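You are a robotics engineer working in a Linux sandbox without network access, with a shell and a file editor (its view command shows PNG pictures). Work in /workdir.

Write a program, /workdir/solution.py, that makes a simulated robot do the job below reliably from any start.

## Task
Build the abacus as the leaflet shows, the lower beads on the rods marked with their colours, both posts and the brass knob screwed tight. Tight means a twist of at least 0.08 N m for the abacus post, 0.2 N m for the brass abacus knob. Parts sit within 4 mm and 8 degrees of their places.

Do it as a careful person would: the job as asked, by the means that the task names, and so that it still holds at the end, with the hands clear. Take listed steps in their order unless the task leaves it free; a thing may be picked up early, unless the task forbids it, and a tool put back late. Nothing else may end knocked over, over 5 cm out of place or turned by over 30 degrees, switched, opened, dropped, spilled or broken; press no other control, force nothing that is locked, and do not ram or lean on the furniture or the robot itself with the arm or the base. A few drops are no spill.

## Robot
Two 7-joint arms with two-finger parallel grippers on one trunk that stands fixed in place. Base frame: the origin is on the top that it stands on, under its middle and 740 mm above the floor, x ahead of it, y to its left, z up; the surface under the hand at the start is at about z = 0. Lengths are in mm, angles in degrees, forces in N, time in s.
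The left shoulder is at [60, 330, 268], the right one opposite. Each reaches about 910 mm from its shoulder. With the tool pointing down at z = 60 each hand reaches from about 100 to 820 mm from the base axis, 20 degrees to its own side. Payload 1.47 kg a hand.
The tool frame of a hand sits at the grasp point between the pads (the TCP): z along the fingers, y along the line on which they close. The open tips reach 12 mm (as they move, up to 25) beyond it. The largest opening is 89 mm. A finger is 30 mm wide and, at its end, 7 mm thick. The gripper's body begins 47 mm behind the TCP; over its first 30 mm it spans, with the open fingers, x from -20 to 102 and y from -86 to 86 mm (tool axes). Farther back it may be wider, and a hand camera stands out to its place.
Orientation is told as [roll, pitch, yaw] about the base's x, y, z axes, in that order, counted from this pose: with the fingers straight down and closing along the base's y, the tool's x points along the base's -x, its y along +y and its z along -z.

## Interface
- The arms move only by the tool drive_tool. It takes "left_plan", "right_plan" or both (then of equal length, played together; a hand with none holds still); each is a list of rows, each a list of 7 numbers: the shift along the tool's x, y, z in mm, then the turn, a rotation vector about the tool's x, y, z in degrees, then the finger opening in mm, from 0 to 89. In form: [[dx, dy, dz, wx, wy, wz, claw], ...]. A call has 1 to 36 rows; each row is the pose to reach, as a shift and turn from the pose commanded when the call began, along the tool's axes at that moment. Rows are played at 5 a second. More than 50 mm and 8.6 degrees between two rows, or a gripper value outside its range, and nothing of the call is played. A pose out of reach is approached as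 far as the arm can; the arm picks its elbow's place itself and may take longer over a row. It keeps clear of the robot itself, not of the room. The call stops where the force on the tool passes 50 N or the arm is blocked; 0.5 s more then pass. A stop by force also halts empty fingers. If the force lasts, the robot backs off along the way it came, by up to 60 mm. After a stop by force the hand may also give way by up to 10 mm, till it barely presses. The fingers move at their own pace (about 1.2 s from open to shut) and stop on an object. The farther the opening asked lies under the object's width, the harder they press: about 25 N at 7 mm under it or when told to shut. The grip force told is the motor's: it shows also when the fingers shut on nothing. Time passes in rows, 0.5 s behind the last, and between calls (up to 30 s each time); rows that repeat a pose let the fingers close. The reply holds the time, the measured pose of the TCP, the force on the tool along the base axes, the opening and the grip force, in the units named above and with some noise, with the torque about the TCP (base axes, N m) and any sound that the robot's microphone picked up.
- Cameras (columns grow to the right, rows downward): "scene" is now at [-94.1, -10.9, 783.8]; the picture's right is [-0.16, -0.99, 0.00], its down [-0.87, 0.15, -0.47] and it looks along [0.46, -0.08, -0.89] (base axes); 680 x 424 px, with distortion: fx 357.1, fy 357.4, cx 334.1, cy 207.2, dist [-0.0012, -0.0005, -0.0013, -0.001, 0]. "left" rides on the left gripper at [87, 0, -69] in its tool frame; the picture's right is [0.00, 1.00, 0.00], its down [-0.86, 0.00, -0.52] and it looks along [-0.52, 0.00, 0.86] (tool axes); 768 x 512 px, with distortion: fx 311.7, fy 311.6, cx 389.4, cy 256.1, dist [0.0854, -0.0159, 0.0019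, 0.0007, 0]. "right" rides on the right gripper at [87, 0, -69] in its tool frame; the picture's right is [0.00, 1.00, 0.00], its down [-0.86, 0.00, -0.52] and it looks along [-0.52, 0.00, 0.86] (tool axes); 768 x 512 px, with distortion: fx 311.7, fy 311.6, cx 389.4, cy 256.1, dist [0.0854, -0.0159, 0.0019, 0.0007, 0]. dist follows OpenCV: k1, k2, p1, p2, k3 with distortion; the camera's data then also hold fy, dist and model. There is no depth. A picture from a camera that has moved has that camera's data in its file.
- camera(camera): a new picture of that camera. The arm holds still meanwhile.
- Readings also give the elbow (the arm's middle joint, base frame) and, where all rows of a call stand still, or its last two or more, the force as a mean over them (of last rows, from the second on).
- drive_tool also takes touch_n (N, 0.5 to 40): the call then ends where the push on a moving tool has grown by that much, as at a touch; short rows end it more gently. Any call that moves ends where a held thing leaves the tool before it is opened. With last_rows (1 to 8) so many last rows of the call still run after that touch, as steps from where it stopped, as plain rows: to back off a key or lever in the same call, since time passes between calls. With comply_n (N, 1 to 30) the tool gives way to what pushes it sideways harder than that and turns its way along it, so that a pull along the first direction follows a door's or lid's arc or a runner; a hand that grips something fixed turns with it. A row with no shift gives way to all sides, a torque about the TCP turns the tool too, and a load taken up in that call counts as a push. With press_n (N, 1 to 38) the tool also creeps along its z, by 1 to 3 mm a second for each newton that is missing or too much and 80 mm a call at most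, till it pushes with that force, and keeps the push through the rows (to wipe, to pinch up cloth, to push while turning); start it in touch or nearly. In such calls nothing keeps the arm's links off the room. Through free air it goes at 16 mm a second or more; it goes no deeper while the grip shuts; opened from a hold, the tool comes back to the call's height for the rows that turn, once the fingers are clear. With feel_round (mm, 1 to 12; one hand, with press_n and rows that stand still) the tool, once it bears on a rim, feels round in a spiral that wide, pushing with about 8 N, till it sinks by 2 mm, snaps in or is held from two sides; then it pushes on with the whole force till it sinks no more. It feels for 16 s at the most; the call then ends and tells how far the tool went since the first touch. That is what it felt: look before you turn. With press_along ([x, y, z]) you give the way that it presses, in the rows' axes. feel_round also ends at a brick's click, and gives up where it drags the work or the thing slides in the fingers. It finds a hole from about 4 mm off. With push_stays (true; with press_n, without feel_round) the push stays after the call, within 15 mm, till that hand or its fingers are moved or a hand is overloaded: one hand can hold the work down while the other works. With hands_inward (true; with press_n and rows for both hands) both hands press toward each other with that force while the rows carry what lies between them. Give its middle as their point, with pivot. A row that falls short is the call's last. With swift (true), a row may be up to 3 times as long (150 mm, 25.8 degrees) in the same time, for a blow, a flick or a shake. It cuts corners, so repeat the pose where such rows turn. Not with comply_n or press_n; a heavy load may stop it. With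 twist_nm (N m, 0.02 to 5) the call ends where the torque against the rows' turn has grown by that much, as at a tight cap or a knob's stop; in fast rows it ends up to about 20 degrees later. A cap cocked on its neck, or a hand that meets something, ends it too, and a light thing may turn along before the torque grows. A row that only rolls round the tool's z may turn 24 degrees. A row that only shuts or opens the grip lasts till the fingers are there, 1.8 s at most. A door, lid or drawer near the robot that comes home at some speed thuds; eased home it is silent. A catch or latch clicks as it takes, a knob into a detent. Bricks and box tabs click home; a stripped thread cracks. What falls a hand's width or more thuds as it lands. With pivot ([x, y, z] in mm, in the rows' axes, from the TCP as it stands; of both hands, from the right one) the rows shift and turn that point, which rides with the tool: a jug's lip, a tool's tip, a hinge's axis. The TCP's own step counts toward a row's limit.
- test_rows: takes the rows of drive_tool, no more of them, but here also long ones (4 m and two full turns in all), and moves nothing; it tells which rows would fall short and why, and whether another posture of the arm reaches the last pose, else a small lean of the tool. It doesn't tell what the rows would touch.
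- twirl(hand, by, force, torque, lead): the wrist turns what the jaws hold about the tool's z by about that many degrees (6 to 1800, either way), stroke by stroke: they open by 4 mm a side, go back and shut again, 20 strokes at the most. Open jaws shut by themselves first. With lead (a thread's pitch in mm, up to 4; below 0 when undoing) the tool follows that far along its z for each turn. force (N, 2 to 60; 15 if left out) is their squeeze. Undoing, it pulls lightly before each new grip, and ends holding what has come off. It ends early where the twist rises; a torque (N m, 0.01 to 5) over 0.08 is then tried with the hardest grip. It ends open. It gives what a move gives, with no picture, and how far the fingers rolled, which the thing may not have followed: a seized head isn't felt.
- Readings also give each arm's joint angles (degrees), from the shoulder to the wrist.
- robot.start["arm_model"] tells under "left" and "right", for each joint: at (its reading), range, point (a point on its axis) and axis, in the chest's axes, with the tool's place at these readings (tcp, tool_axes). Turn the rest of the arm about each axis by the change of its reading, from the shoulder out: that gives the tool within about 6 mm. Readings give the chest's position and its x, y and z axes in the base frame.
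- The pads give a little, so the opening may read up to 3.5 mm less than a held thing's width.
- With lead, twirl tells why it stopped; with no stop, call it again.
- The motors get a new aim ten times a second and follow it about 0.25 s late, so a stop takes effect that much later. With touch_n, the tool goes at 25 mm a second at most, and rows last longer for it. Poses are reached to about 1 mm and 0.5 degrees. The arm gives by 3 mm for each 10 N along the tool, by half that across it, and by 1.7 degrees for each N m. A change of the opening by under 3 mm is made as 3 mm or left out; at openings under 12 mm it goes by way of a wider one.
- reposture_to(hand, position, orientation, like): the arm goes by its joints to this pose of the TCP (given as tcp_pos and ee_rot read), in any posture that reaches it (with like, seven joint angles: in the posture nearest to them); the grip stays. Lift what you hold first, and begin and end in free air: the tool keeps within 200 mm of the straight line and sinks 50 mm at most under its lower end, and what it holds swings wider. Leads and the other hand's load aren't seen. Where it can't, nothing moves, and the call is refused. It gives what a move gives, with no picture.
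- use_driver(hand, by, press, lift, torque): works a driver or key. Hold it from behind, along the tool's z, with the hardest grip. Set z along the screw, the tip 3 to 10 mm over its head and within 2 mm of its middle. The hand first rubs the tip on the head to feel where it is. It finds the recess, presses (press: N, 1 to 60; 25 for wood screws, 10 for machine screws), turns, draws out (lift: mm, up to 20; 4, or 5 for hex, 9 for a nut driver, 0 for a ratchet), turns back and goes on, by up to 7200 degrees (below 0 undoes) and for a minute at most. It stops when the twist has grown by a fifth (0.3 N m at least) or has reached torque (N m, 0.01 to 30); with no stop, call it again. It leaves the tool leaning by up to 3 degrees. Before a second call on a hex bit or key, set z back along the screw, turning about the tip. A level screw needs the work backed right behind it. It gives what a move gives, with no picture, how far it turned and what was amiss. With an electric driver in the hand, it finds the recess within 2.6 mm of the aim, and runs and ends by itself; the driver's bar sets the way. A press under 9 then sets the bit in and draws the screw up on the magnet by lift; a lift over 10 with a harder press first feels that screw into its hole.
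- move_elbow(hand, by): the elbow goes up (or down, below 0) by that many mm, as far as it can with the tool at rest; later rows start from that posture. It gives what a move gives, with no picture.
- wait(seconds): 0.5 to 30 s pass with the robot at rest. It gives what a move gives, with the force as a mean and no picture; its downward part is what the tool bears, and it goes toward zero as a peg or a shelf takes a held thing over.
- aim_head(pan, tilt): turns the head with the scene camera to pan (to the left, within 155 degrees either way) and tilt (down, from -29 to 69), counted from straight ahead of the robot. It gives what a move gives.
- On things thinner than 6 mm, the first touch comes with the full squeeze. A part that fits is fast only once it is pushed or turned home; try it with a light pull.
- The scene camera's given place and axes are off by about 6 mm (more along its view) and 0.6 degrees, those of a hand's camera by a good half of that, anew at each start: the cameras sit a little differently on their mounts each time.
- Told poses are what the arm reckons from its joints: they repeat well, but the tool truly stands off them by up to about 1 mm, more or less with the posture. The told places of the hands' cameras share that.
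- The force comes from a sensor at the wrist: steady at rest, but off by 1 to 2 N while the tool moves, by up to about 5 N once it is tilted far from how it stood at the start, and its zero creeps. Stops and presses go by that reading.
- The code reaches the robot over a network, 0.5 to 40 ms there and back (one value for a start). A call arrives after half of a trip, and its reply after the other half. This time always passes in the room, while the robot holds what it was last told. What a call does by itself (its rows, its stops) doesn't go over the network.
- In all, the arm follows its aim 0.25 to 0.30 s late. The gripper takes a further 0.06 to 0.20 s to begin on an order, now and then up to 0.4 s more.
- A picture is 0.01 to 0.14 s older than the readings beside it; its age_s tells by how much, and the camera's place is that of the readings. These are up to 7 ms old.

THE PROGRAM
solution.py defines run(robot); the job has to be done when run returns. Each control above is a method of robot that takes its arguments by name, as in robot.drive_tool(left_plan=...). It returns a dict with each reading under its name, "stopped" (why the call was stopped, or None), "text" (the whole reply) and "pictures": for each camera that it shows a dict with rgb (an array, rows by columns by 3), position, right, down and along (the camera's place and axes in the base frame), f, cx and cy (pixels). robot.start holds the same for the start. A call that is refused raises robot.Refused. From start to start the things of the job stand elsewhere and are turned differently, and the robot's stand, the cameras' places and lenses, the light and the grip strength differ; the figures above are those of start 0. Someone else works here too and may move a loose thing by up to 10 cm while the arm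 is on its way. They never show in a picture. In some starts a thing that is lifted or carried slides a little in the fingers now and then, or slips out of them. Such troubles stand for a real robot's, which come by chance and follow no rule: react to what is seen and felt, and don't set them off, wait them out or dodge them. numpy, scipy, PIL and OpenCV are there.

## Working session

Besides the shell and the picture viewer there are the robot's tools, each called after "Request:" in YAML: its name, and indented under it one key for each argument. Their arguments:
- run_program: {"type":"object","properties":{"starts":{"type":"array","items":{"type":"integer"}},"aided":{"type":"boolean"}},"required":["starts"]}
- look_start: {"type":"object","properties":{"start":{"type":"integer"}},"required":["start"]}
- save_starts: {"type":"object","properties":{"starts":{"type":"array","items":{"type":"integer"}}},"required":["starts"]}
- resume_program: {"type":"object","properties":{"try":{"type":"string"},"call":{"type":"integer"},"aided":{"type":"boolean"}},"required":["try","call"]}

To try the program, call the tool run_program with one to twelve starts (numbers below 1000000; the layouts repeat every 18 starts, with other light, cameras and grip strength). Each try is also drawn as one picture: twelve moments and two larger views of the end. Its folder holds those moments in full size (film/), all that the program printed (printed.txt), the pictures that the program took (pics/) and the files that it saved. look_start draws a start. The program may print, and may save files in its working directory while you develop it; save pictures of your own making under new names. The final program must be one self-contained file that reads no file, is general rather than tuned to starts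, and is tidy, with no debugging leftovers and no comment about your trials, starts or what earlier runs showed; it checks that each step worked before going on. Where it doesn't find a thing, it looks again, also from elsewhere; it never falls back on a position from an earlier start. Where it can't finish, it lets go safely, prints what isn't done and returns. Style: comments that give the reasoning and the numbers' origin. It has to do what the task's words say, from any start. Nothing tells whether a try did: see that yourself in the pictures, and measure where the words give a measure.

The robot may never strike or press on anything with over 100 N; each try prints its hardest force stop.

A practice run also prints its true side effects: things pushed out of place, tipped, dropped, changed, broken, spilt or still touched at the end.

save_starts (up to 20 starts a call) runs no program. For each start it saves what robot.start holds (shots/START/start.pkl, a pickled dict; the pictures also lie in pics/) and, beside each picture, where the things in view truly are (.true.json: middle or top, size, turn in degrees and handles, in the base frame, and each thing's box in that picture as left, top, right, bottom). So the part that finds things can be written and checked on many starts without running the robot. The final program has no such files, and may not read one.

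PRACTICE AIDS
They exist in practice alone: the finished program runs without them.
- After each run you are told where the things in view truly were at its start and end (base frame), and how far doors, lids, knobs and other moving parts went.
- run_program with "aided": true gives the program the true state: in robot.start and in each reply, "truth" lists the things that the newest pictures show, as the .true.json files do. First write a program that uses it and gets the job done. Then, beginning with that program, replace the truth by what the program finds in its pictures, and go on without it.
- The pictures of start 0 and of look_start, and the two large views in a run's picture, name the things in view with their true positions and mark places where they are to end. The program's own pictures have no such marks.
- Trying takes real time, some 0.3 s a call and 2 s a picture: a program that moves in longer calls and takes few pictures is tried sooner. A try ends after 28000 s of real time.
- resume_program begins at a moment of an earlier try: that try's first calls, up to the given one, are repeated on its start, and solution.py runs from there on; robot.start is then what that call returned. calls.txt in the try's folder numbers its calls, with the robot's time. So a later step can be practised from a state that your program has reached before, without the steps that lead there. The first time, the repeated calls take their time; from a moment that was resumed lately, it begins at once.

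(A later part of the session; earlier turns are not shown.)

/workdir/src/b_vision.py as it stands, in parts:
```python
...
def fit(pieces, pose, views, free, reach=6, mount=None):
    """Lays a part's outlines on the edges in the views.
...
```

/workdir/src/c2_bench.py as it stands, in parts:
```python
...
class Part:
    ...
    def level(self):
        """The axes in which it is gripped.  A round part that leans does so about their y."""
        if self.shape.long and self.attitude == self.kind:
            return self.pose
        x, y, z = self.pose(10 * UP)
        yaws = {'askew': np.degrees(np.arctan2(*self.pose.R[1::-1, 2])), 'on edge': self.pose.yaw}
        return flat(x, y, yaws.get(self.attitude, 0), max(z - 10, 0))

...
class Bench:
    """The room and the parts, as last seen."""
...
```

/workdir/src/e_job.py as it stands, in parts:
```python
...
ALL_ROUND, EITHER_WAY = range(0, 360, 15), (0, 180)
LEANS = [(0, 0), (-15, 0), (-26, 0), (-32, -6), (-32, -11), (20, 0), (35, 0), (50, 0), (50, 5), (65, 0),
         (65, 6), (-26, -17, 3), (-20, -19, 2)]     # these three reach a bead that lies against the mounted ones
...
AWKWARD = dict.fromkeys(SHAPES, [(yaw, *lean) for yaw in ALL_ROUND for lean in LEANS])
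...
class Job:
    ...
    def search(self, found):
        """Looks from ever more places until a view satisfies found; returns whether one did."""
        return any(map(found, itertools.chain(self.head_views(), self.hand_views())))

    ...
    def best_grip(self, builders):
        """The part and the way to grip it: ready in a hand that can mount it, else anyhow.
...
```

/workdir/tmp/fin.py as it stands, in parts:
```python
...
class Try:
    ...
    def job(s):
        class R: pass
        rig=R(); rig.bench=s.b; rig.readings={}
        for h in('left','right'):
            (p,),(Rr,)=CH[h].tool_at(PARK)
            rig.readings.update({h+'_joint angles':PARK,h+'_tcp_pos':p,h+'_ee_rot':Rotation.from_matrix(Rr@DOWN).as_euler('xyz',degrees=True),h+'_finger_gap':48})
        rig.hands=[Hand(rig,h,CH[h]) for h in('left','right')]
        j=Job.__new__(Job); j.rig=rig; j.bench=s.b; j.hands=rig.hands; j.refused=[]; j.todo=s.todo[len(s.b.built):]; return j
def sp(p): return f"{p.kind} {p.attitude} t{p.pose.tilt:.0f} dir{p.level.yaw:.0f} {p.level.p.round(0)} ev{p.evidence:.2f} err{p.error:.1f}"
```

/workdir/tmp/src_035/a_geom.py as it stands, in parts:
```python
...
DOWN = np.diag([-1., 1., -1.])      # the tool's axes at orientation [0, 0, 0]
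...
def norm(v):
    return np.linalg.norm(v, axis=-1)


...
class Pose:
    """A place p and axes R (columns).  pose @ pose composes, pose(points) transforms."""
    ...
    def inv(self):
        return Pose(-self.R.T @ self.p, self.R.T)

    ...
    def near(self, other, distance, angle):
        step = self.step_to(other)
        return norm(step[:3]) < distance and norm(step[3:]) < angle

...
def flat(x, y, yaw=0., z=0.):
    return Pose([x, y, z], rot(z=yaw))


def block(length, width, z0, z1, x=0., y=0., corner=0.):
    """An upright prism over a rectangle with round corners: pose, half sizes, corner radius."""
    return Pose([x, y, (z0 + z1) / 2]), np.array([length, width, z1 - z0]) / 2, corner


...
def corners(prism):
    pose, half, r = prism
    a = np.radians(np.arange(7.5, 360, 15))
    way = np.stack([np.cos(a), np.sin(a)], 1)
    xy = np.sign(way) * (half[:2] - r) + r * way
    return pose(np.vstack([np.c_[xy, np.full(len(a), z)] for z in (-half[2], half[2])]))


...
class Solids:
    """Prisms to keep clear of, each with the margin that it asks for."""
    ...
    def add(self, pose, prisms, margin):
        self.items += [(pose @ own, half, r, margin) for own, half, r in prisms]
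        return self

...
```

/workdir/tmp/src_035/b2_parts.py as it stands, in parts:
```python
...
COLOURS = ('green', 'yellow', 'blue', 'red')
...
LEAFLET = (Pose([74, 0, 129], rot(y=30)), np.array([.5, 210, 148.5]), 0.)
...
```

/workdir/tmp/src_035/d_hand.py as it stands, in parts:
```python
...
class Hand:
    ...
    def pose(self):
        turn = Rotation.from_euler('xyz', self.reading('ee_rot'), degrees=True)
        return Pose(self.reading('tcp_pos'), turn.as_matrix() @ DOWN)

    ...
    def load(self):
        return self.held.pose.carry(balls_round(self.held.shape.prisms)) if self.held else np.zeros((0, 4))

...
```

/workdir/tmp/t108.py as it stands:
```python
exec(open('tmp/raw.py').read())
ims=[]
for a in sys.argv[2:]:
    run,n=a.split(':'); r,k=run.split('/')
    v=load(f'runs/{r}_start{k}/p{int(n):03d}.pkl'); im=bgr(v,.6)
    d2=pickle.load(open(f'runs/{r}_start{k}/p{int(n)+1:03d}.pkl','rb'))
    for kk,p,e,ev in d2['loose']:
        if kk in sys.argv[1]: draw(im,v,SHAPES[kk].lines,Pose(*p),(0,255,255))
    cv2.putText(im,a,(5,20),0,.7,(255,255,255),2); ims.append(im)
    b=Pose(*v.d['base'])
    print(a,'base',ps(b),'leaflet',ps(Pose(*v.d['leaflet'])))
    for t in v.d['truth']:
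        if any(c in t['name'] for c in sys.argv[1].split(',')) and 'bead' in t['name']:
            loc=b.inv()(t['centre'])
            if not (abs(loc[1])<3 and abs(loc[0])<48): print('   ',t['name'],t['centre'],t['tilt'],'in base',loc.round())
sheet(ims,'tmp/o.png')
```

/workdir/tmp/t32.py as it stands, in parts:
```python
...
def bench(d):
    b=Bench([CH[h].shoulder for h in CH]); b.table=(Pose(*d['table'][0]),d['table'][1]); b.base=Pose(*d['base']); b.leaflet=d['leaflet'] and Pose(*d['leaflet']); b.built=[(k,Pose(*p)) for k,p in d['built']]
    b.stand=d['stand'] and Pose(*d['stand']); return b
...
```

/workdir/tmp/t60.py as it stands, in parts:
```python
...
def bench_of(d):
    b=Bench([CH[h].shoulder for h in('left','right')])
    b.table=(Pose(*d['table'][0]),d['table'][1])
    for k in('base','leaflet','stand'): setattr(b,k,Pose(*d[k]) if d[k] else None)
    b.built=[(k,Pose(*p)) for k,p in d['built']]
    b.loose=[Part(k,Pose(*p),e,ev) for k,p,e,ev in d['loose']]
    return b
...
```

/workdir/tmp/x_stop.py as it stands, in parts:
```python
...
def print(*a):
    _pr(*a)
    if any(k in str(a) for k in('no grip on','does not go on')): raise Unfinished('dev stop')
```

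View /workdir/tmp/o.png

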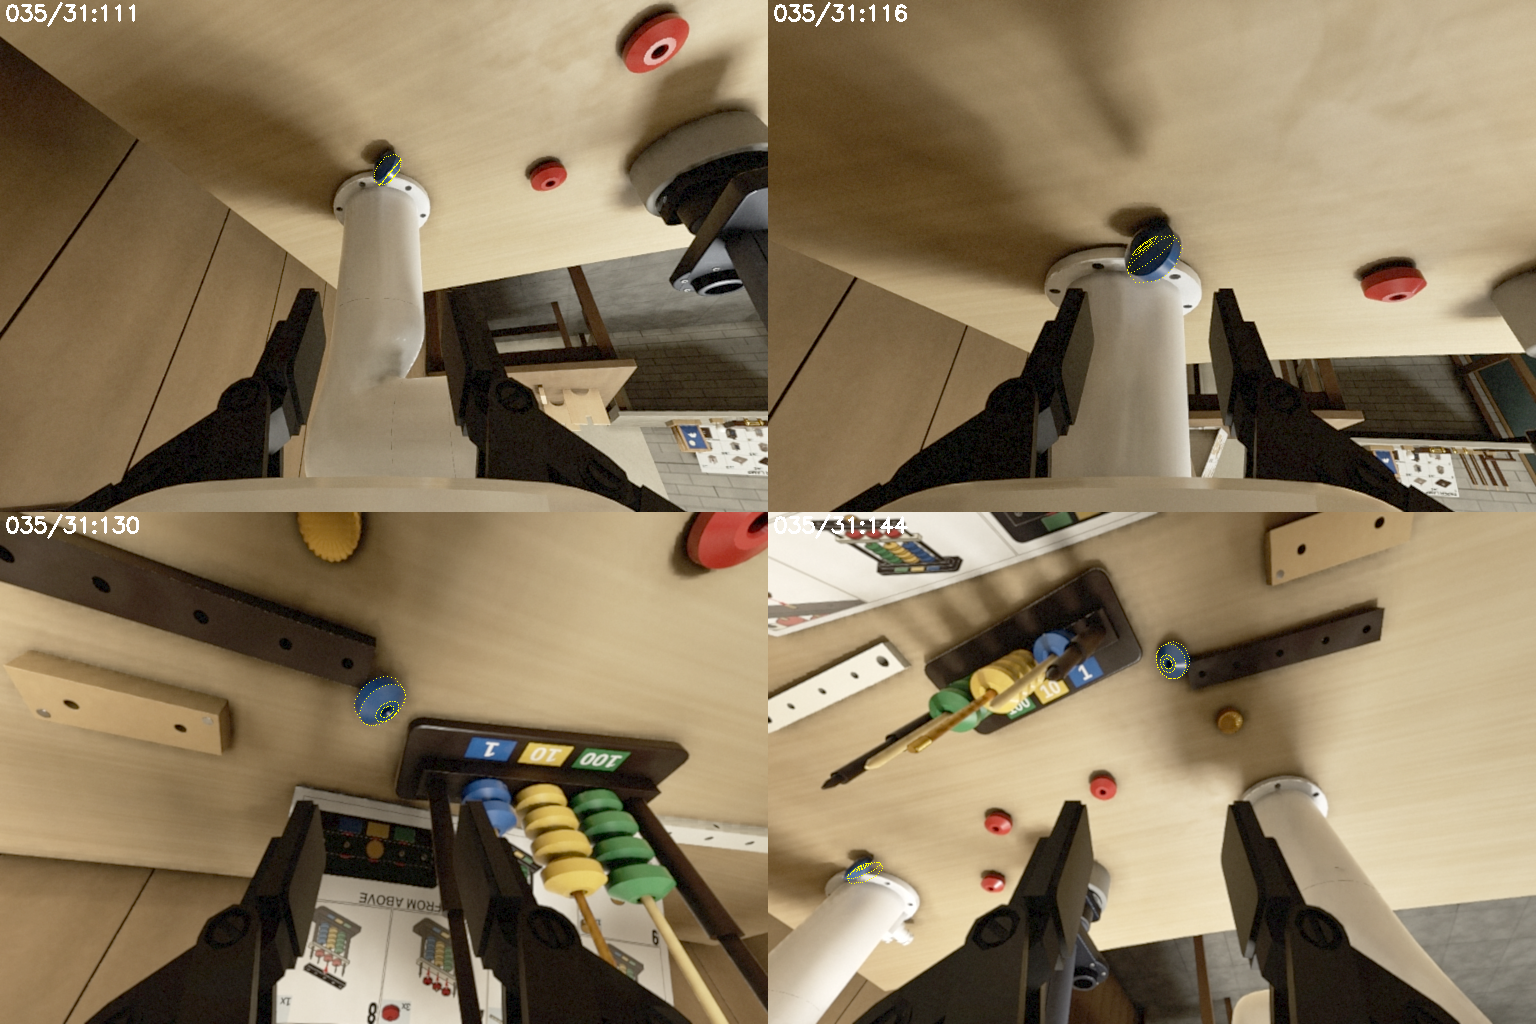

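```bash
cd /workdir && grep -l "best_grip\|\.grips(" tmp/*.py | xargs ls -t | head -3; cat $(grep -l "best_grip\|\.grips(" tmp/t*.py | xargs ls -t | head -1); cat tmp/fin.py | head -40
```

```text
tmp/t94.py
tmp/t96.py
tmp/final_034.py
exec(open('tmp/fin.py').read())
import sys
T=Try('runs/034_start100',flat(416,26,-84.3)); b=T.b; b.built=T.todo[:17]; b.lost={'red'}
bases=[flat(416,26,-85),flat(344,-90,-80),flat(388,-242,28),flat(470,-23,-126),flat(416,-31,92)]
for base in bases[:int(sys.argv[1])]:
  b.base=base; j=T.job()
  for name,y,z,tilt in (('lean',30,29,38),('lean55',27,32,55),('flat',30,26,0),('table',64,10,0)):
    row=''
    for side in(-1,1):
      for x in (-90,-44,-22,0,60):
        c=base@Pose([x,side*y,z],rot(x=-side*tilt))@Pose(-10*UP)
        p=Part('red',c,2,1); b.loose=[p]; part,way=j.best_grip({'red':j.hands})
        row+=f' {way.cost:4.0f}/{(Pose(R=way.goal.R@DOWN)).tilt:2.0f}' if way else '    -   '
      row+=' |'
    print(ps(base),f'{name:12s}',row,flush=True)
"""offline bench for a try of the final build"""
exec(open('tmp/raw.py').read())
def pic_of(path):
    pic=json.load(open(path+'.json')); pic['rgb']=cv2.imread(path+'.png')[:,:,::-1].copy(); return pic
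PP=lambda p:Pose(p['position'],orthonormal([p[k] for k in('right','down','along')]).T)
class Try:
    def __init__(s,d,base,colours=('green','yellow','blue')):
        s.d=d; s.names=sorted(os.path.basename(f)[:-4] for f in glob.glob(d+'/pics/*.png'))
        b=s.b=Bench([CH[h].shoulder for h in('left','right')]); s.step={'left':np.zeros(6),'right':np.zeros(6)}
        b.find_room([s.view(n) for n in s.names[3:5]]); b.base=base
        for side,ns in(('left',s.names[5:9]),('right',s.names[9:13])):
            views=[s.view(n) for n in ns]; bs=base; m=Pose()
            for pieces,reach in((PLATE_PIECES,10),(PLATE_PIECES+ROD_PIECES,5),(PLATE_PIECES+ROD_PIECES,3)):
                bs,sup,step=fit(pieces,bs,views,[5,5,0,0,0,3],reach,[4,4,8,.5,.5,.3]); m=m.nudged(step)
                for v in views: v.pose=v.pose.nudged(step)
            s.step[side]=Pose().step_to(m)
        s.todo=[('post',flat(x,0,z=POST_SEAT)) for x in POST_HOLES]
        for c,x in zip(colours,RODS): s.todo+=[(c,flat(x,0,z=STRIP_TOP+k*BEAD_HEIGHT)) for k in range(4)]
        s.todo+=[('beam',flat(0,0,z=BEAM_SEAT))]+[('red',flat(x,0,z=BEAM_SEAT+12)) for x in RODS]+[('rail',flat(0,0,z=RAIL_SEAT)),('knob',flat(0,0,z=KNOB_SEAT))]
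    def view(s,n,gap=48):
        if isinstance(n,int): n=next(x for x in s.names if int(x[:3])==n)
        pic=pic_of(f'{s.d}/pics/{n}'); side=n.split('_')[1]
        if side=='scene': v=View(pic,s.b.table,np.array([[0,0,-900,1.]])); v.tool=None
        else:
            tool=PP(pic)@MOUNT.inv(); v=View(pic,s.b.table,tool.carry(hand_balls(gap)[:-len(HAND_BALLS)])+[0,0,0,1.5],PP(pic).nudged(s.step[side]),.5); v.tool=tool
        v.rgb=pic['rgb'].astype(np.float32); return v
    def job(s):
        class R: pass
        rig=R(); rig.bench=s.b; rig.readings={}
        for h in('left','right'):
            (p,),(Rr,)=CH[h].tool_at(PARK)
            rig.readings.update({h+'_joint angles':PARK,h+'_tcp_pos':p,h+'_ee_rot':Rotation.from_matrix(Rr@DOWN).as_euler('xyz',degrees=True),h+'_finger_gap':48})
        rig.hands=[Hand(rig,h,CH[h]) for h in('left','right')]
        j=Job.__new__(Job); j.rig=rig; j.bench=s.b; j.hands=rig.hands; j.refused=[]; j.todo=s.todo[len(s.b.built):]; return j
def sp(p): return f"{p.kind} {p.attitude} t{p.pose.tilt:.0f} dir{p.level.yaw:.0f} {p.level.p.round(0)} ev{p.evidence:.2f} err{p.error:.1f}"
```

```bash
cd /workdir && sed -n '950,1452p' runs/035_start27/log.txt | grep "PIC.*pick\|best_grip: [a-z]\|PRINT\|mount:" | cut -c1-175 | head -40; echo; sed -n '220,521p;1036,1335p' runs/035_start34/log.txt | grep "PIC.*pick\|PIC.*recover\|best_grip: [a-z]\|PRINT\|mount:" | cut -c1-175 | head -50
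```

```text
 1344.3 PRINT Trying again: DEV DROP blue 11 at [52. 66.]
 1346.7 best_grip: blue [429.3 126.1   0. ][0. 0. 0.] ev 4.6 left cost 9 len 240.0 [429.3 126.1  26.5][   0.    0. -165.] (0.1s)
 1355.0   PIC 113 left pick
 1355.0 best_grip: blue [429.7 126.1   0. ][0. 0. 0.] ev 5.5 left cost 3 len 240.0 [429.7 126.1  26.5][   0.    0. -165.] (0.1s)
 1360.9   PIC 114 left pick
 1360.9 best_grip: blue [430.2 125.9   0. ][0. 0. 0.] ev 6.1 left cost 1 len 240.0 [430.2 125.9  26.5][   0.    0. -165.] (0.1s)
 1385.6 mount: DONE blue [44.  0. 52.] real 2682 (7.0s)
 1385.6 best_grip: blue [132.4 414.3   0. ][0. 0. 0.] ev 8.4 left cost 18 len 240.0 [132.4 414.3  30.6][   0.  -26. -135.] (1.9s)
 1391.7   PIC 117 left pick
 1391.7 best_grip: blue [132.2 412.1   0. ][0. 0. 0.] ev 9.2 left cost 16 len 240.0 [132.3 412.1  30.6][   0.  -26. -135.] (2.0s)
 1399.6   PIC 118 left pick
 1399.6 best_grip: blue [132.6 412.2   0. ][0. 0. 0.] ev 10.0 left cost 14 len 240.0 [132.6 412.2  30.6][   0.  -26. -135.] (1.9s)
 1424.2 best_grip: blue [340.6 520.2   0. ][   0.    0. -180.] ev 2.0 left cost 6 len 240.0 [340.6 520.2  26.5][   0.    0. -105.] (0.1s)
 1428.9   PIC 120 left pick
 1428.9 best_grip: blue [339.6 520.1   0. ][0. 0. 0.] ev 2.9 left cost 4 len 240.0 [339.6 520.1  26.5][  0.   0. -60.] (0.1s)
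 1435.6   PIC 121 left pick
 1435.6 best_grip: blue [339.4 520.5   0. ][0. 0. 0.] ev 3.7 left cost 1 len 240.0 [339.4 520.5  26.5][  0.   0. -75.] (0.1s)
 1459.9 mount: DONE blue [44.  0. 72.] real 2837 (20.1s)
 1560.9 best_grip: blue [574.5 313.9  16. ][0. 0. 0.] ev 7.2 left cost 32 len 240.0 [574.5 313.9  42.5][  0.   0. -15.] (0.1s)
 1560.9 best_grip: blue [574.5 313.9  16. ][0. 0. 0.] ev 7.2 left cost 32 len 240.0 [574.5 313.9  42.5][  0.   0. -15.] (0.1s)
 1572.6   PIC 138 left pick
 1633.0 best_grip: blue [566.9 318.9  16. ][0. 0. 0.] ev 4.1 left cost 24 len 240.0 [566.9 318.9  42.5][   0.    0. -120.] (0.1s)
 1633.0 best_grip: blue [566.9 318.9  16. ][0. 0. 0.] ev 4.1 left cost 24 len 240.0 [566.9 318.9  42.5][   0.    0. -120.] (0.1s)
 1641.7   PIC 147 left pick
 1752.0 best_grip: blue [573.3 314.   16. ][0. 0. 0.] ev 11.5 left cost 37 len 240.0 [573.3 314.   42.5][ 0.  0. 15.] (0.1s)
 1752.0 best_grip: blue [573.3 314.   16. ][0. 0. 0.] ev 11.5 left cost 37 len 240.0 [573.3 314.   42.5][ 0.  0. 15.] (0.1s)
 1763.3   PIC 162 left pick
 1826.8 best_grip: blue [567.6 319.2  16. ][0. 0. 0.] ev 15.5 left cost 25 len 240.0 [567.6 319.2  42.5][   0.    0. -120.] (0.1s)
 1826.8 best_grip: blue [567.6 319.2  16. ][0. 0. 0.] ev 15.5 left cost 25 len 240.0 [567.6 319.2  42.5][   0.    0. -120.] (0.1s)
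 1836.1   PIC 171 left pick
 1943.7 best_grip: blue [573.6 314.1  16. ][0. 0. 0.] ev 23.1 left cost 36 len 240.0 [573.6 314.1  42.5][ 0.  0. 15.] (0.1s)
 1943.7 best_grip: blue [573.6 314.1  16. ][0. 0. 0.] ev 23.1 left cost 36 len 240.0 [573.6 314.1  42.5][ 0.  0. 15.] (0.1s)
 1955.2   PIC 186 left pick
 2015.4 best_grip: blue [568.8 319.8  16. ][0. 0. 0.] ev 27.0 left cost 27 len 240.0 [568.8 319.8  42.5][ 0.  0. 45.] (0.0s)
 2015.4 best_grip: blue [568.8 319.8  16. ][0. 0. 0.] ev 27.0 left cost 27 len 240.0 [568.8 319.8  42.5][ 0.  0. 45.] (0.0s)
 2025.7   PIC 195 left pick
 2126.4 best_grip: blue [573.1 314.   16. ][0. 0. 0.] ev 34.3 left cost 37 len 240.0 [573.1 314.   42.5][ 0.  0. 15.] (0.1s)
 2126.4 best_grip: blue [573.1 314.   16. ][0. 0. 0.] ev 34.3 left cost 37 len 240.0 [573.1 314.   42.5][ 0.  0. 15.] (0.1s)
 2139.7   PIC 210 left pick
 2139.7 PRINT Trying again: no grip on a blue part

  367.6 PRINT Trying again: DEV DROP green 2 at [-33.   8.]
  370.1   PIC 23 right recover
  370.1 best_grip: green [317.    8.8   0. ][0. 0. 0.] ev 10.2 left cost 12 len 240.0 [317.    8.8  26.5][ 0.  0. 30.] (0.3s)
  385.8   PIC 24 left pick
  385.8 best_grip: green [316.4   7.5   0. ][0. 0. 0.] ev 11.1 left cost 6 len 240.0 [316.4   7.5  26.5][ 0.  0. 30.] (0.3s)
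  393.4   PIC 25 left pick
  393.4 best_grip: green [316.3   7.2   0. ][0. 0. 0.] ev 12.0 left cost 3 len 240.0 [316.3   7.2  26.5][ 0.  0. 30.] (0.3s)
  416.6 mount: DONE green [-44.   0.  32.] real 732 (8.5s)
  416.6 best_grip: green [529.  300.9   0. ][0. 0. 0.] ev 4.2 left cost 14 len 240.0 [529.  300.9  26.5][  0.   0. -45.] (0.2s)
  422.8   PIC 28 left pick
  422.8 best_grip: green [528.2 300.9   0. ][0. 0. 0.] ev 5.0 left cost 3 len 240.0 [528.2 300.9  26.5][  0.   0. -30.] (0.1s)
  428.6   PIC 29 left pick
  428.6 best_grip: green [527.7 301.3   0. ][0. 0. 0.] ev 5.9 left cost 1 len 240.0 [527.7 301.3  26.5][  0.   0. -45.] (0.1s)
  452.9 mount: DONE green [-44.   0.  52.] real 804 (7.6s)
  452.9 best_grip: green [227.9 320.    0. ][0. 0. 0.] ev 2.7 right cost 17 len 240.0 [227.9 320.   26.5][   0.    0. -150.] (0.2s)
  464.1   PIC 32 right pick
  464.1 best_grip: green [225.7 318.4   0. ][0. 0. 0.] ev 3.7 right cost 14 len 240.0 [225.7 318.4  26.5][   0.    0. -165.] (0.2s)
  471.4   PIC 33 right pick
  471.4 best_grip: green [226.2 318.6   0. ][0. 0. 0.] ev 4.6 right cost 11 len 240.0 [226.2 318.6  26.5][   0.    0. -165.] (0.2s)
  498.2 mount: DONE green [-44.   0.  72.] real 899 (9.4s)
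  754.8 PRINT FAIL no green part is to be found within reach pic 75
 1230.1 PRINT Trying again: DEV DROP red 15 at [41.  4.]
 1232.7   PIC 132 left recover
 1232.7 best_grip: red [ 237.4 -281.     0. ][0. 0. 0.] ev 27.3 left cost 15 len 240.0 [ 237.4 -281.    26.5][  0.   0. 120.] (0.1s)
 1237.0   PIC 133 left pick
 1237.0 best_grip: red [ 239.3 -283.1    0. ][0. 0. 0.] ev 28.1 left cost 11 len 240.0 [ 239.3 -283.1   26.5][  0.   0. 105.] (0.1s)
 1242.4   PIC 134 left pick
 1242.4 best_grip: red [ 239.5 -283.4    0. ][0. 0. 0.] ev 29.0 left cost 9 len 240.0 [ 239.5 -283.4   26.5][  0.   0. 105.] (0.1s)
 1265.3 mount: DONE red [  0.   0. 142.] real 2308 (6.9s)
 1273.8 best_grip: red [536.5  15.2   0. ][0. 0. 0.] ev 0.5 right cost 24 len 240.0 [536.5  15.2  26.5][  0.   0. -30.] (0.0s)
 1273.8 best_grip: red [536.5  15.2   0. ][0. 0. 0.] ev 0.5 right cost 24 len 240.0 [536.5  15.2  26.5][  0.   0. -30.] (0.0s)
 1282.2   PIC 138 right pick
 1290.5 best_grip: red [536.4  15.2   0. ][0. 0. 0.] ev 0.5 left cost 35 len 240.0 [538.1  16.2  30.2][   0.   20. -150.] (1.7s)
 1290.5 best_grip: red [536.4  15.2   0. ][0. 0. 0.] ev 0.5 left cost 35 len 240.0 [538.1  16.2  30.2][   0.   20. -150.] (1.6s)
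 1302.8   PIC 140 left pick
 1350.7 best_grip: red [473.6 209.3   0. ][0. 0. 0.] ev 0.3 left cost 8 len 240.0 [473.6 209.3  26.5][ 0.  0. 75.] (0.2s)
 1350.7 best_grip: red [473.6 209.3   0. ][0. 0. 0.] ev 0.3 left cost 8 len 240.0 [473.6 209.3  26.5][ 0.  0. 75.] (0.2s)
 1362.5   PIC 149 left pick
 1409.5 best_grip: red [473.5 210.3   0. ][0. 0. 0.] ev 0.3 left cost 8 len 240.0 [473.5 210.3  26.5][  0.   0. 105.] (0.2s)
 1409.5 best_grip: red [473.5 210.3   0. ][0. 0. 0.] ev 0.3 left cost 8 len 240.0 [473.5 210.3  26.5][  0.   0. 105.] (0.2s)
 1421.6   PIC 158 left pick
 1482.2 best_grip: red [ 242.8 -177.5    7.1][ -1.2  33.5 136.2] ev 0.5 left cost 30 len 240.0 [ 238.7 -173.8   32. ][  0.    0.  138.4] (1.1s)
 1482.2 best_grip: red [ 242.8 -177.5    7.1][ -1.2  33.5 136.2] ev 0.5 left cost 30 len 240.0 [ 238.7 -173.8   32. ][  0.    0.  138.4] (1.2s)
 1489.8   PIC 169 left pick
 1549.7 best_grip: red [ 238.  -176.6    0. ][0. 0. 0.] ev 0.3 left cost 6 len 240.0 [ 238.  -176.6   26.5][  0.   0. 105.] (0.2s)
 1549.7 best_grip: red [ 238.  -176.6    0. ][0. 0. 0.] ev 0.3 left cost 6 len 240.0 [ 238.  -176.6   26.5][  0.   0. 105.] (0.2s)
 1555.5   PIC 180 left pick
 1621.0 best_grip: red [ 319.5 -221.8    0. ][0. 0. 0.] ev 0.3 left cost 5 len 240.0 [ 319.5 -221.8   26.5][  0.   0. 180.] (0.2s)
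 1621.0 best_grip: red [ 319.5 -221.8    0. ][0. 0. 0.] ev 0.3 left cost 5 len 240.0 [ 319.5 -221.8   26.5][  0.   0. 180.] (0.2s)
 1626.4   PIC 192 left pick
```

```bash
cd /workdir && python3 tmp/t108.py blue 035/27:137 035/27:138 035/27:146 035/27:147; python3 - <<'P'
import pickle
for n in (24,60,70):
    d=pickle.load(open(f'/workdir/runs/035_start34/p{n:03d}.pkl','rb'))
    print(n,d['base'][0],[ (t['centre'],t['tilt']) for t in d['truth'] if 'green' in t['name']])
P
```

```text
035/27:137 base 455.6,388.3,179.2 leaflet 606.2,284.5,0.1
    blue abacus bead [576.0, 336.0, 11.0] 176 in base [-121.   51.   11.]
035/27:138 base 455.6,388.3,179.2 leaflet 606.2,284.5,0.1
    blue abacus bead [576.0, 336.0, 11.0] 176 in base [-121.   51.   11.]
035/27:146 base 455.6,388.3,179.2 leaflet 606.2,284.5,0.1
    blue abacus bead [576.0, 336.0, 11.0] 176 in base [-121.   51.   11.]
035/27:147 base 455.6,388.3,179.2 leaflet 606.2,284.5,0.1
    blue abacus bead [576.0, 336.0, 11.0] 176 in base [-121.   51.   11.]
24 [414.9529352  -30.33957546   0.        ] [([317.0, 8.0, 10.0], 0), ([528.0, 301.0, 10.0], 0), ([-287.0, 342.0, -723.0], 90), ([226.0, 318.0, 10.0], 0)]
60 [415.79949908 -30.15833863   0.        ] [([417.0, -74.0, 42.0], 0), ([417.0, -74.0, 62.0], 0), ([417.0, -74.0, 82.0], 0)]
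70 [415.79949908 -30.15833863   0.        ] [([417.0, -74.0, 42.0], 0), ([417.0, -74.0, 62.0], 0), ([417.0, -74.0, 82.0], 0)]
```

View /workdir/tmp/o.png

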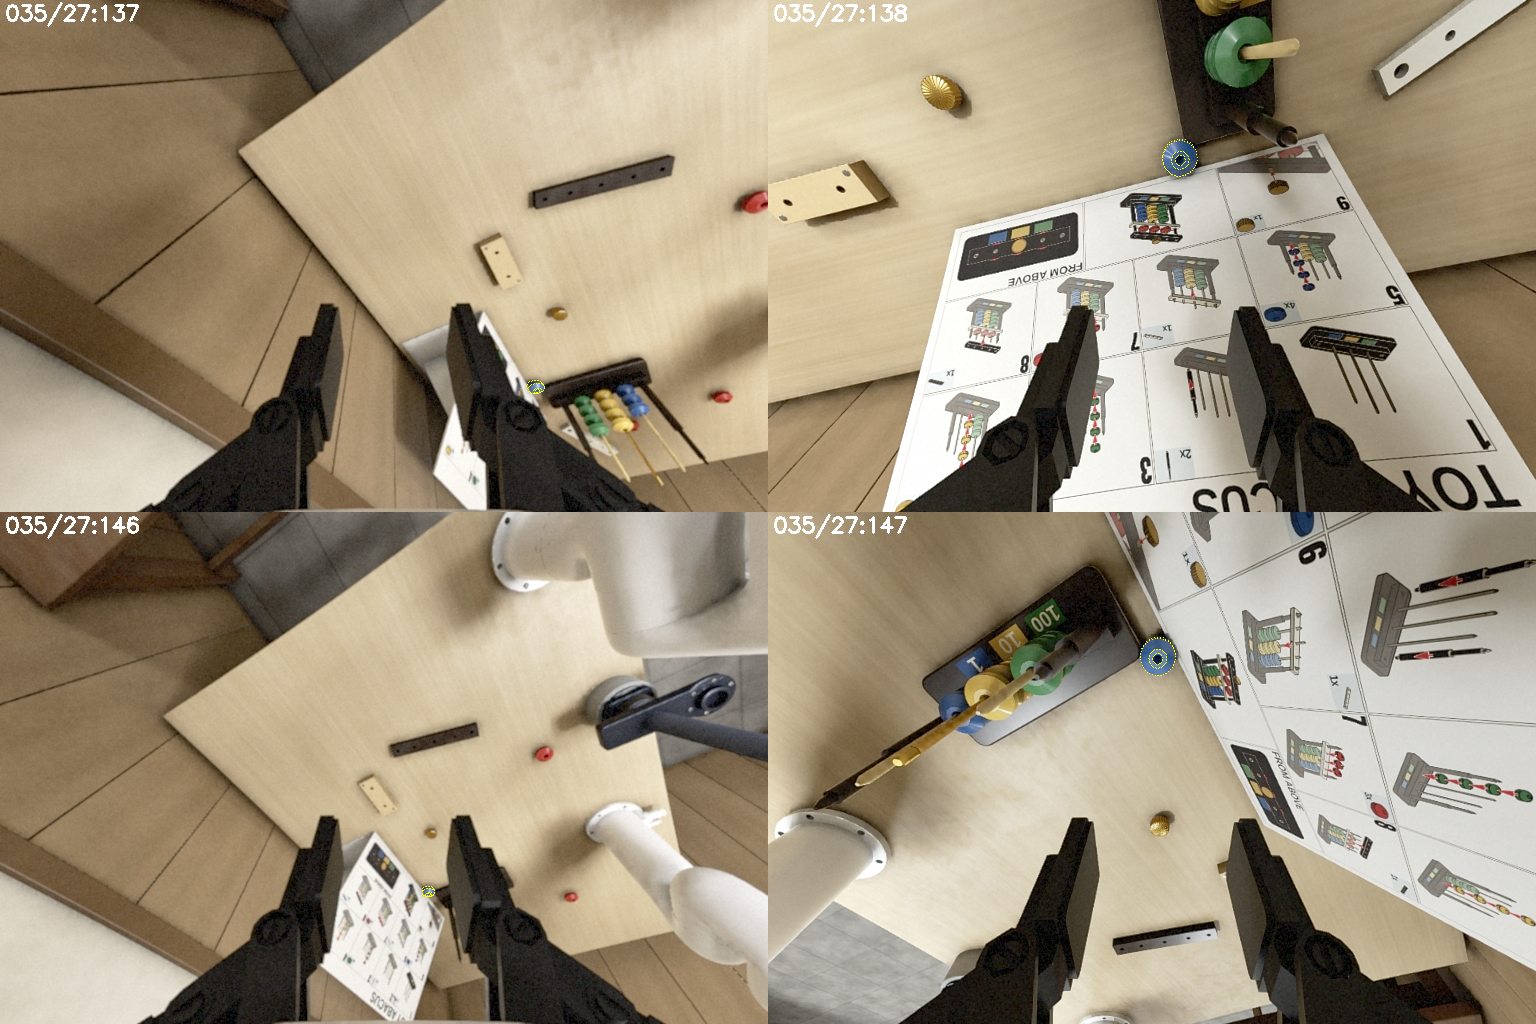

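```bash
cd /workdir && cat > tmp/t109.py <<'P'
exec(open('tmp/fin.py').read())
import re
cases=[]
for run in sorted(glob.glob('runs/03[1235]_start*')):
    log=open(run+'/log.txt').read().split('\n'); pic=0; seen=set()
    for l in log:
        m=re.search(r'PIC (\d+)',l)
        if m: pic=int(m.group(1))
        m=re.search(r'PRINT.*(?:no (\w+) part is to be found|no grip on a (\w+) part)',l)
        if m:
            kind=m.group(1) or m.group(2)
            if kind in seen: continue
            seen.add(kind); T={}
            for n in range(max(pic-30,1),pic+1):
                d=pickle.load(open(f'{run}/p{n:03d}.pkl','rb')); b=Pose(*d['base'])
                for t in d['truth'] or []:
                    loc=b.inv()(t['centre'])
                    if kind in t['name'] and not (abs(loc[1])<3 and abs(loc[0])<48 and loc[2]<165): T[tuple(np.round(np.array(t['centre'])/10))]=(t['centre'],t['tilt'],loc.round().tolist(),(np.array(t['centre'])-d['leaflet'][0]).round()[:2].tolist())
            print(run[5:],kind,pic,*T.values())
P
python3 tmp/t109.py
```

```text
031_start0 green 93 ([500.0, -165.0, 16.0], 56, [68.0, 119.0, 16.0], [-84.0, -126.0]) ([534.0, -122.0, 13.0], 35, [25.0, 153.0, 13.0], [-50.0, -83.0]) ([313.0, 7.0, 13.0], 155, [-105.0, -67.0, 13.0], [-271.0, 46.0])
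031_start2 knob 54
031_start6 knob 53
031_start8 green 88 ([400.0, -108.0, 26.0], 0, [-95.0, -43.0, 26.0], [-197.0, 85.0])
031_start9 green 89 ([552.0, 346.0, 26.0], 0, [-96.0, 43.0, 26.0], [-48.0, 71.0])Traceback (most recent call last):
  File "/workdir/tmp/t109.py", line 15, in <module>
    d=pickle.load(open(f'{run}/p{n:03d}.pkl','rb')); b=Pose(*d['base'])
                                                       ~~~~^^^^^^^^^^^^
TypeError: x.Pose() argument after * must be an iterable, not NoneType
```

```bash
cd /workdir && sed -i 's/range(max(pic-30,1),pic+1)/range(max(pic-30,12),pic+1)/' tmp/t109.py && python3 tmp/t109.py
```

```text
031_start0 green 93 ([500.0, -165.0, 16.0], 56, [68.0, 119.0, 16.0], [-84.0, -126.0]) ([534.0, -122.0, 13.0], 35, [25.0, 153.0, 13.0], [-50.0, -83.0]) ([313.0, 7.0, 13.0], 155, [-105.0, -67.0, 13.0], [-271.0, 46.0])
031_start2 knob 54
031_start6 knob 53
031_start8 green 88 ([400.0, -108.0, 26.0], 0, [-95.0, -43.0, 26.0], [-197.0, 85.0])
031_start9 green 89 ([552.0, 346.0, 26.0], 0, [-96.0, 43.0, 26.0], [-48.0, 71.0])
032_start0 post 32
032_start1 knob 83
032_start10 knob 31
032_start11 green 88
032_start2 knob 110
032_start3 knob 63
032_start6 knob 75
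032_start7 knob 95
032_start9 knob 66
035_start22 red 218 ([371.0, -109.0, 172.0], 0, [-44.0, -0.0, 172.0], [-214.0, -52.0]) ([565.0, -158.0, 17.0], 90, [-216.0, 101.0, 17.0], [-20.0, -101.0])
035_start23 green 89 ([274.0, -62.0, 29.0], 34, [-23.0, -30.0, 29.0], [-228.0, -37.0])
035_start23 beam 202
035_start24 knob 168
035_start26 knob 183
035_start27 blue 210 ([576.0, 336.0, 11.0], 176, [-121.0, 51.0, 11.0], [-30.0, 51.0])
035_start29 red 150 ([30.0, -261.0, 17.0], 90, [178.0, -380.0, 17.0], [-561.0, -237.0])
035_start30 green 95 ([569.0, -72.0, 10.0], 180, [-6.0, 160.0, 10.0], [-21.0, -54.0])
035_start30 red 207 ([580.0, 14.0, 13.0], 157, [-93.0, 170.0, 13.0], [-10.0, 32.0]) ([410.0, -37.0, 172.0], 0, [-42.0, -0.0, 172.0], [-180.0, -19.0])
035_start31 blue 189 ([133.0, 287.0, 17.0], 90, [-408.0, -144.0, 17.0], [-296.0, 348.0]) ([309.0, -232.0, 13.0], 149, [134.0, -58.0, 13.0], [-120.0, -171.0])
035_start33 green 78
035_start33 knob 189
035_start34 green 75 ([-287.0, 342.0, -723.0], 90, [391.0, 693.0, -723.0], [-866.0, 261.0])
035_start34 red 192 ([409.0, 11.0, 195.0], 41, [42.0, 5.0, 195.0], [-170.0, -70.0])
```

```bash
cd /workdir && cat > tmp/t110.py <<'P'
exec(open('tmp/fin.py').read())
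for run in sorted(glob.glob('runs/035_start*')):
    T=None
    for n in (1,2):
        d=pickle.load(open(f'{run}/p{n:03d}.pkl','rb'))
        for t in d['truth']:
            if 'abacus' not in t['name'] or 'leaf' in t['name']: 
                if 'leaf' in t['name'] or 'instr' in t['name']: T=t
    d=pickle.load(open(f'{run}/p012.pkl','rb')); L=Pose(*d['leaflet'])
    views=[load(f'{run}/p{n:03d}.pkl',mount=None) for n in range(3,11)]
    ms={}
    for n in range(11,60):
        try: e=pickle.load(open(f'{run}/p{n:03d}.pkl','rb'))
        except: break
        if e['mount']: ms[e['cam']]=Pose(*e['mount'])
    views=[load(f'{run}/p{n:03d}.pkl',mount=ms.get('left' if n<7 else 'right')) for n in range(3,11) if ('left' if n<7 else 'right') in ms]
    r=fit([(corners(LEAFLET),'white')],L,views,[20,20,0,0,0,2],14); r=fit([(corners(LEAFLET),'white')],r[0],views,[20,20,0,0,0,2],6)
    print(run[5:],ps(L),'->',ps(r[0]),round(r[1],2),T and (T['centre'],T['size'],T['yaw']))
print([t['name'] for t in d['truth']])
P
python3 tmp/t110.py
```

```text
035_start22 585.5,-57.1,-0.2 -> 583.6,-67.3,0.4 0.44 None
035_start23 501.5,-25.1,-0.2 -> 496.1,-31.9,-0.4 0.35 None
035_start24 541.1,-68.4,2.9 -> 530.8,-61.4,3.0 0.67 None
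035_start26 588.4,-174.1,-0.2 -> 592.2,-182.8,0.7 0.58 None
035_start27 606.2,284.5,0.1 -> 593.8,270.6,-0.4 0.41 None
035_start28 589.0,68.0,-0.2 -> 595.4,73.5,-0.0 0.22 None
035_start29 590.7,-23.6,-0.1 -> 595.5,-32.2,-0.3 0.38 None
035_start30 589.7,-18.5,-0.1 -> 595.5,-27.4,0.1 0.32 None
035_start31 428.9,-60.9,-0.4 -> 428.4,-65.8,0.5 0.45 None
035_start33 587.4,-139.0,4.0 -> 576.5,-154.5,4.3 0.53 None
035_start34 578.9,81.3,0.8 -> 595.6,68.2,-0.3 0.5 None
035_start35 592.7,181.1,-0.1 -> 592.6,168.2,-0.5 0.44 None
['toy abacus base', 'green abacus bead', 'green abacus bead', 'green abacus bead', 'green abacus bead', 'yellow abacus bead', 'yellow abacus bead', 'yellow abacus bead', 'yellow abacus bead', 'blue abacus bead', 'blue abacus bead', 'blue abacus bead', 'blue abacus bead', 'red abacus bead', 'red abacus bead', 'white abacus beam']
```

```bash
cd /workdir && cat > tmp/t111.py <<'P'
exec(open('tmp/fin.py').read())
CASES=[('22','red',218,(565,-158),(583.6,-67.3,.4)),('23','green',89,(274,-62),(496.1,-31.9,-.4)),('27','blue',210,(576,336),(593.8,270.6,-.4)),('29','red',150,(30,-261),(595.5,-32,-.3)),
('30','green',95,(569,-72),(595.5,-27.4,.1)),('30','red',207,(580,14),(595.5,-27.4,.1)),('31','blue',189,(133,287),(428.4,-65.8,.5)),('31','blue',189,(309,-232),(428.4,-65.8,.5))]
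def case(k,kind,pic,xy,leaf):
    best=[]
    for n in range(pic-45,pic+1):
        d=pickle.load(open(f'runs/035_start{k}/p{n:03d}.pkl','rb'))
        for kk,p,e,ev in d['loose']:
            P=Part(kk,Pose(*p),e,ev)
            if kk==kind and norm(P.level.p[:2]-xy)<12 and not any(P.pose.near(x.pose,.1,.1) for x in best): best.append(P)
    b=bench_of(d); b.leaflet=flat(*leaf); b.loose=[x for x in b.loose if x.kind!=kind]
    T=Try.__new__(Try); T.b=b; T.todo=[]; return T.job(),sorted(best,key=lambda x:norm(x.level.p[:2]-xy))[:4]
if __name__=='x' and sys.argv[0].endswith('t111.py'):
  for c in CASES:
    j,parts=case(*c); print(c[:4]); others=j.bench.loose
    for P in parts:
        j.bench.loose=others+[P]; t0=time.time(); part,way=j.best_grip({P.kind:j.hands})
        print('   ',sp(P),'->',way and f'{way.hand.side} {way.cost:.0f} lean {Pose(R=way.goal.R@DOWN).tilt:.0f} twist {abs(way.goal.R[:,1]@P.pose.R[:,2]):.2f}',f'{time.time()-t0:.1f}s')
P
python3 tmp/t111.py
```

```text
('22', 'red', 218, (565, -158))
    red askew t71 dir75 [ 565. -158.    8.] ev7.97 err1.9 -> None 0.8s
    red askew t74 dir58 [ 566. -157.    8.] ev22.14 err2.4 -> left 163 lean 32 twist 0.68 0.9s
('23', 'green', 89, (274, -62))
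('27', 'blue', 210, (576, 336))
    blue blue t0 dir0 [576. 336.   0.] ev31.76 err2.1 -> None 1.3s
    blue blue t0 dir0 [576. 335.   0.] ev20.53 err2.1 -> None 1.2s
    blue blue t0 dir0 [575. 336.   0.] ev32.67 err2.1 -> None 1.2s
    blue blue t0 dir0 [575. 336.   0.] ev21.44 err2.1 -> None 1.2s
('29', 'red', 150, (30, -261))
    red askew t89 dir125 [  30. -259.    8.] ev1.39 err1.9 -> None 0.6s
    red askew t91 dir-41 [  30. -254.    8.] ev0.65 err14.8 -> right 148 lean 26 twist 0.26 0.6s
('30', 'green', 95, (569, -72))
    green green t0 dir0 [569. -72.   0.] ev18.75 err2.3 -> None 1.2s
    green green t0 dir0 [569. -72.   0.] ev9.43 err2.3 -> None 1.3s
    green green t0 dir0 [569. -72.   0.] ev0.86 err1.8 -> None 1.3s
    green green t0 dir0 [569. -72.   0.] ev17.92 err2.6 -> None 1.3s
('30', 'red', 207, (580, 14))
    red askew t23 dir173 [580.  14.   3.] ev20.19 err2.2 -> None 0.8s
    red askew t23 dir174 [580.  14.   3.] ev21.12 err2.2 -> None 0.7s
    red askew t23 dir174 [581.  14.   3.] ev10.50 err2.2 -> None 0.7s
    red askew t25 dir169 [579.  14.   3.] ev18.69 err2.9 -> None 0.7s
('31', 'blue', 189, (133, 287))
    blue askew t123 dir30 [126. 287.   8.] ev6.92 err1.8 -> None 0.6s
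('31', 'blue', 189, (309, -232))
    blue askew t33 dir88 [ 309. -232.    3.] ev24.21 err2.5 -> None 0.9s
    blue askew t32 dir85 [ 309. -232.    3.] ev17.60 err1.7 -> None 0.9s
    blue askew t31 dir86 [ 310. -232.    3.] ev40.40 err1.7 -> None 0.8s
    blue askew t31 dir87 [ 309. -232.    3.] ev25.62 err1.2 -> None 0.9s
```

```bash
cd /workdir && cat > tmp/t112.py <<'P'
exec(open('tmp/t111.py').read())
def furniture(self, margin):
    solids = Solids()
    own, half, _ = LEAFLET
    solids.add(self.leaflet, [(own @ Pose([50, 0, 0]), half + [50, 0, 0], 0.)], margin + EXTRA)
    if self.stand is not None: solids.add(self.stand, [block(112, 42, 0, 20)], margin / 3)
    return solids
Bench.furniture=furniture
L0=list(LEANS)
C=[(c,*case(*c)) for c in CASES]
for name,EXTRA,leans,FINGER_ROOM in (('yaws',6,L0,7),('margin',-2,L0,7),('shift',-2,L0+[(0,-8),(0,8)],7),('shift0',0,L0+[(0,-8),(0,8)],7),('narrow',-2,L0+[(0,-8),(0,8)],4)):
  for k in COLOURS+('askew',): AWKWARD[k]=[(yaw,*lean) for yaw in ALL_ROUND for lean in leans]
  print(name)
  for c,j,parts in C:
    others=j.bench.loose; row=''
    for P in parts[:2]:
        j.bench.loose=others+[P]; part,way=j.best_grip({P.kind:j.hands})
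        row+=f' | {way.cost:4.0f} lean {Pose(R=way.goal.R@DOWN).tilt:2.0f} twist {abs(way.goal.R[:,1]@P.pose.R[:,2]):.2f}' if way else ' |            -           '
    j.bench.loose=others; print('  ',f'{str(c[:4]):35s}',row)
P
python3 tmp/t112.py
```

```text
yaws
   ('22', 'red', 218, (565, -158))      |  190 lean 32 twist 0.82 |  163 lean 32 twist 0.68
   ('23', 'green', 89, (274, -62))     
   ('27', 'blue', 210, (576, 336))      |            -            |            -           
   ('29', 'red', 150, (30, -261))       |            -            |  148 lean 26 twist 0.26
   ('30', 'green', 95, (569, -72))      |            -            |            -           
   ('30', 'red', 207, (580, 14))        |            -            |            -           
   ('31', 'blue', 189, (133, 287))      |            -           
   ('31', 'blue', 189, (309, -232))     |            -            |            -           
margin
   ('22', 'red', 218, (565, -158))      |  146 lean 50 twist 0.47 |  115 lean 50 twist 0.25
   ('23', 'green', 89, (274, -62))     
   ('27', 'blue', 210, (576, 336))      |            -            |            -           
   ('29', 'red', 150, (30, -261))       |            -            |  148 lean 26 twist 0.26
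   ('30', 'green', 95, (569, -72))      |   20 lean  0 twist 0.00 |   20 lean  0 twist 0.00
   ('30', 'red', 207, (580, 14))        |   90 lean 32 twist 0.10 |  102 lean 20 twist 0.10
   ('31', 'blue', 189, (133, 287))      |            -           
   ('31', 'blue', 189, (309, -232))     |            -            |            -           
shift
   ('22', 'red', 218, (565, -158))      |  146 lean 50 twist 0.47 |  115 lean 50 twist 0.25
   ('23', 'green', 89, (274, -62))     
   ('27', 'blue', 210, (576, 336))      |            -            |            -           
   ('29', 'red', 150, (30, -261))       |            -            |  148 lean 26 twist 0.26
   ('30', 'green', 95, (569, -72))      |   20 lean  0 twist 0.00 |   20 lean  0 twist 0.00
   ('30', 'red', 207, (580, 14))        |   59 lean  0 twist 0.00 |   59 lean  0 twist 0.00
   ('31', 'blue', 189, (133, 287))      |            -           
   ('31', 'blue', 189, (309, -232))     |            -            |            -           
shift0
   ('22', 'red', 218, (565, -158))      |  157 lean 32 twist 0.67 |  126 lean 32 twist 0.48
   ('23', 'green', 89, (274, -62))     
   ('27', 'blue', 210, (576, 336))      |            -            |            -           
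   ('29', 'red', 150, (30, -261))       |            -            |  148 lean 26 twist 0.26
   ('30', 'green', 95, (569, -72))      |   23 lean  0 twist 0.00 |   23 lean  0 twist 0.00
   ('30', 'red', 207, (580, 14))        |   62 lean  0 twist 0.00 |  110 lean 65 twist 0.10
   ('31', 'blue', 189, (133, 287))      |            -           
   ('31', 'blue', 189, (309, -232))     |            -            |            -           
narrow
   ('22', 'red', 218, (565, -158))      |  134 lean 32 twist 0.47 |  105 lean 32 twist 0.25
   ('23', 'green', 89, (274, -62))     
   ('27', 'blue', 210, (576, 336))      |            -            |            -           
   ('29', 'red', 150, (30, -261))       |            -            |  149 lean 26 twist 0.26
   ('30', 'green', 95, (569, -72))      |   20 lean  0 twist 0.00 |   20 lean  0 twist 0.00
   ('30', 'red', 207, (580, 14))        |   59 lean  0 twist 0.00 |   60 lean  0 twist 0.00
   ('31', 'blue', 189, (133, 287))      |            -           
   ('31', 'blue', 189, (309, -232))     |            -            |            -           
```

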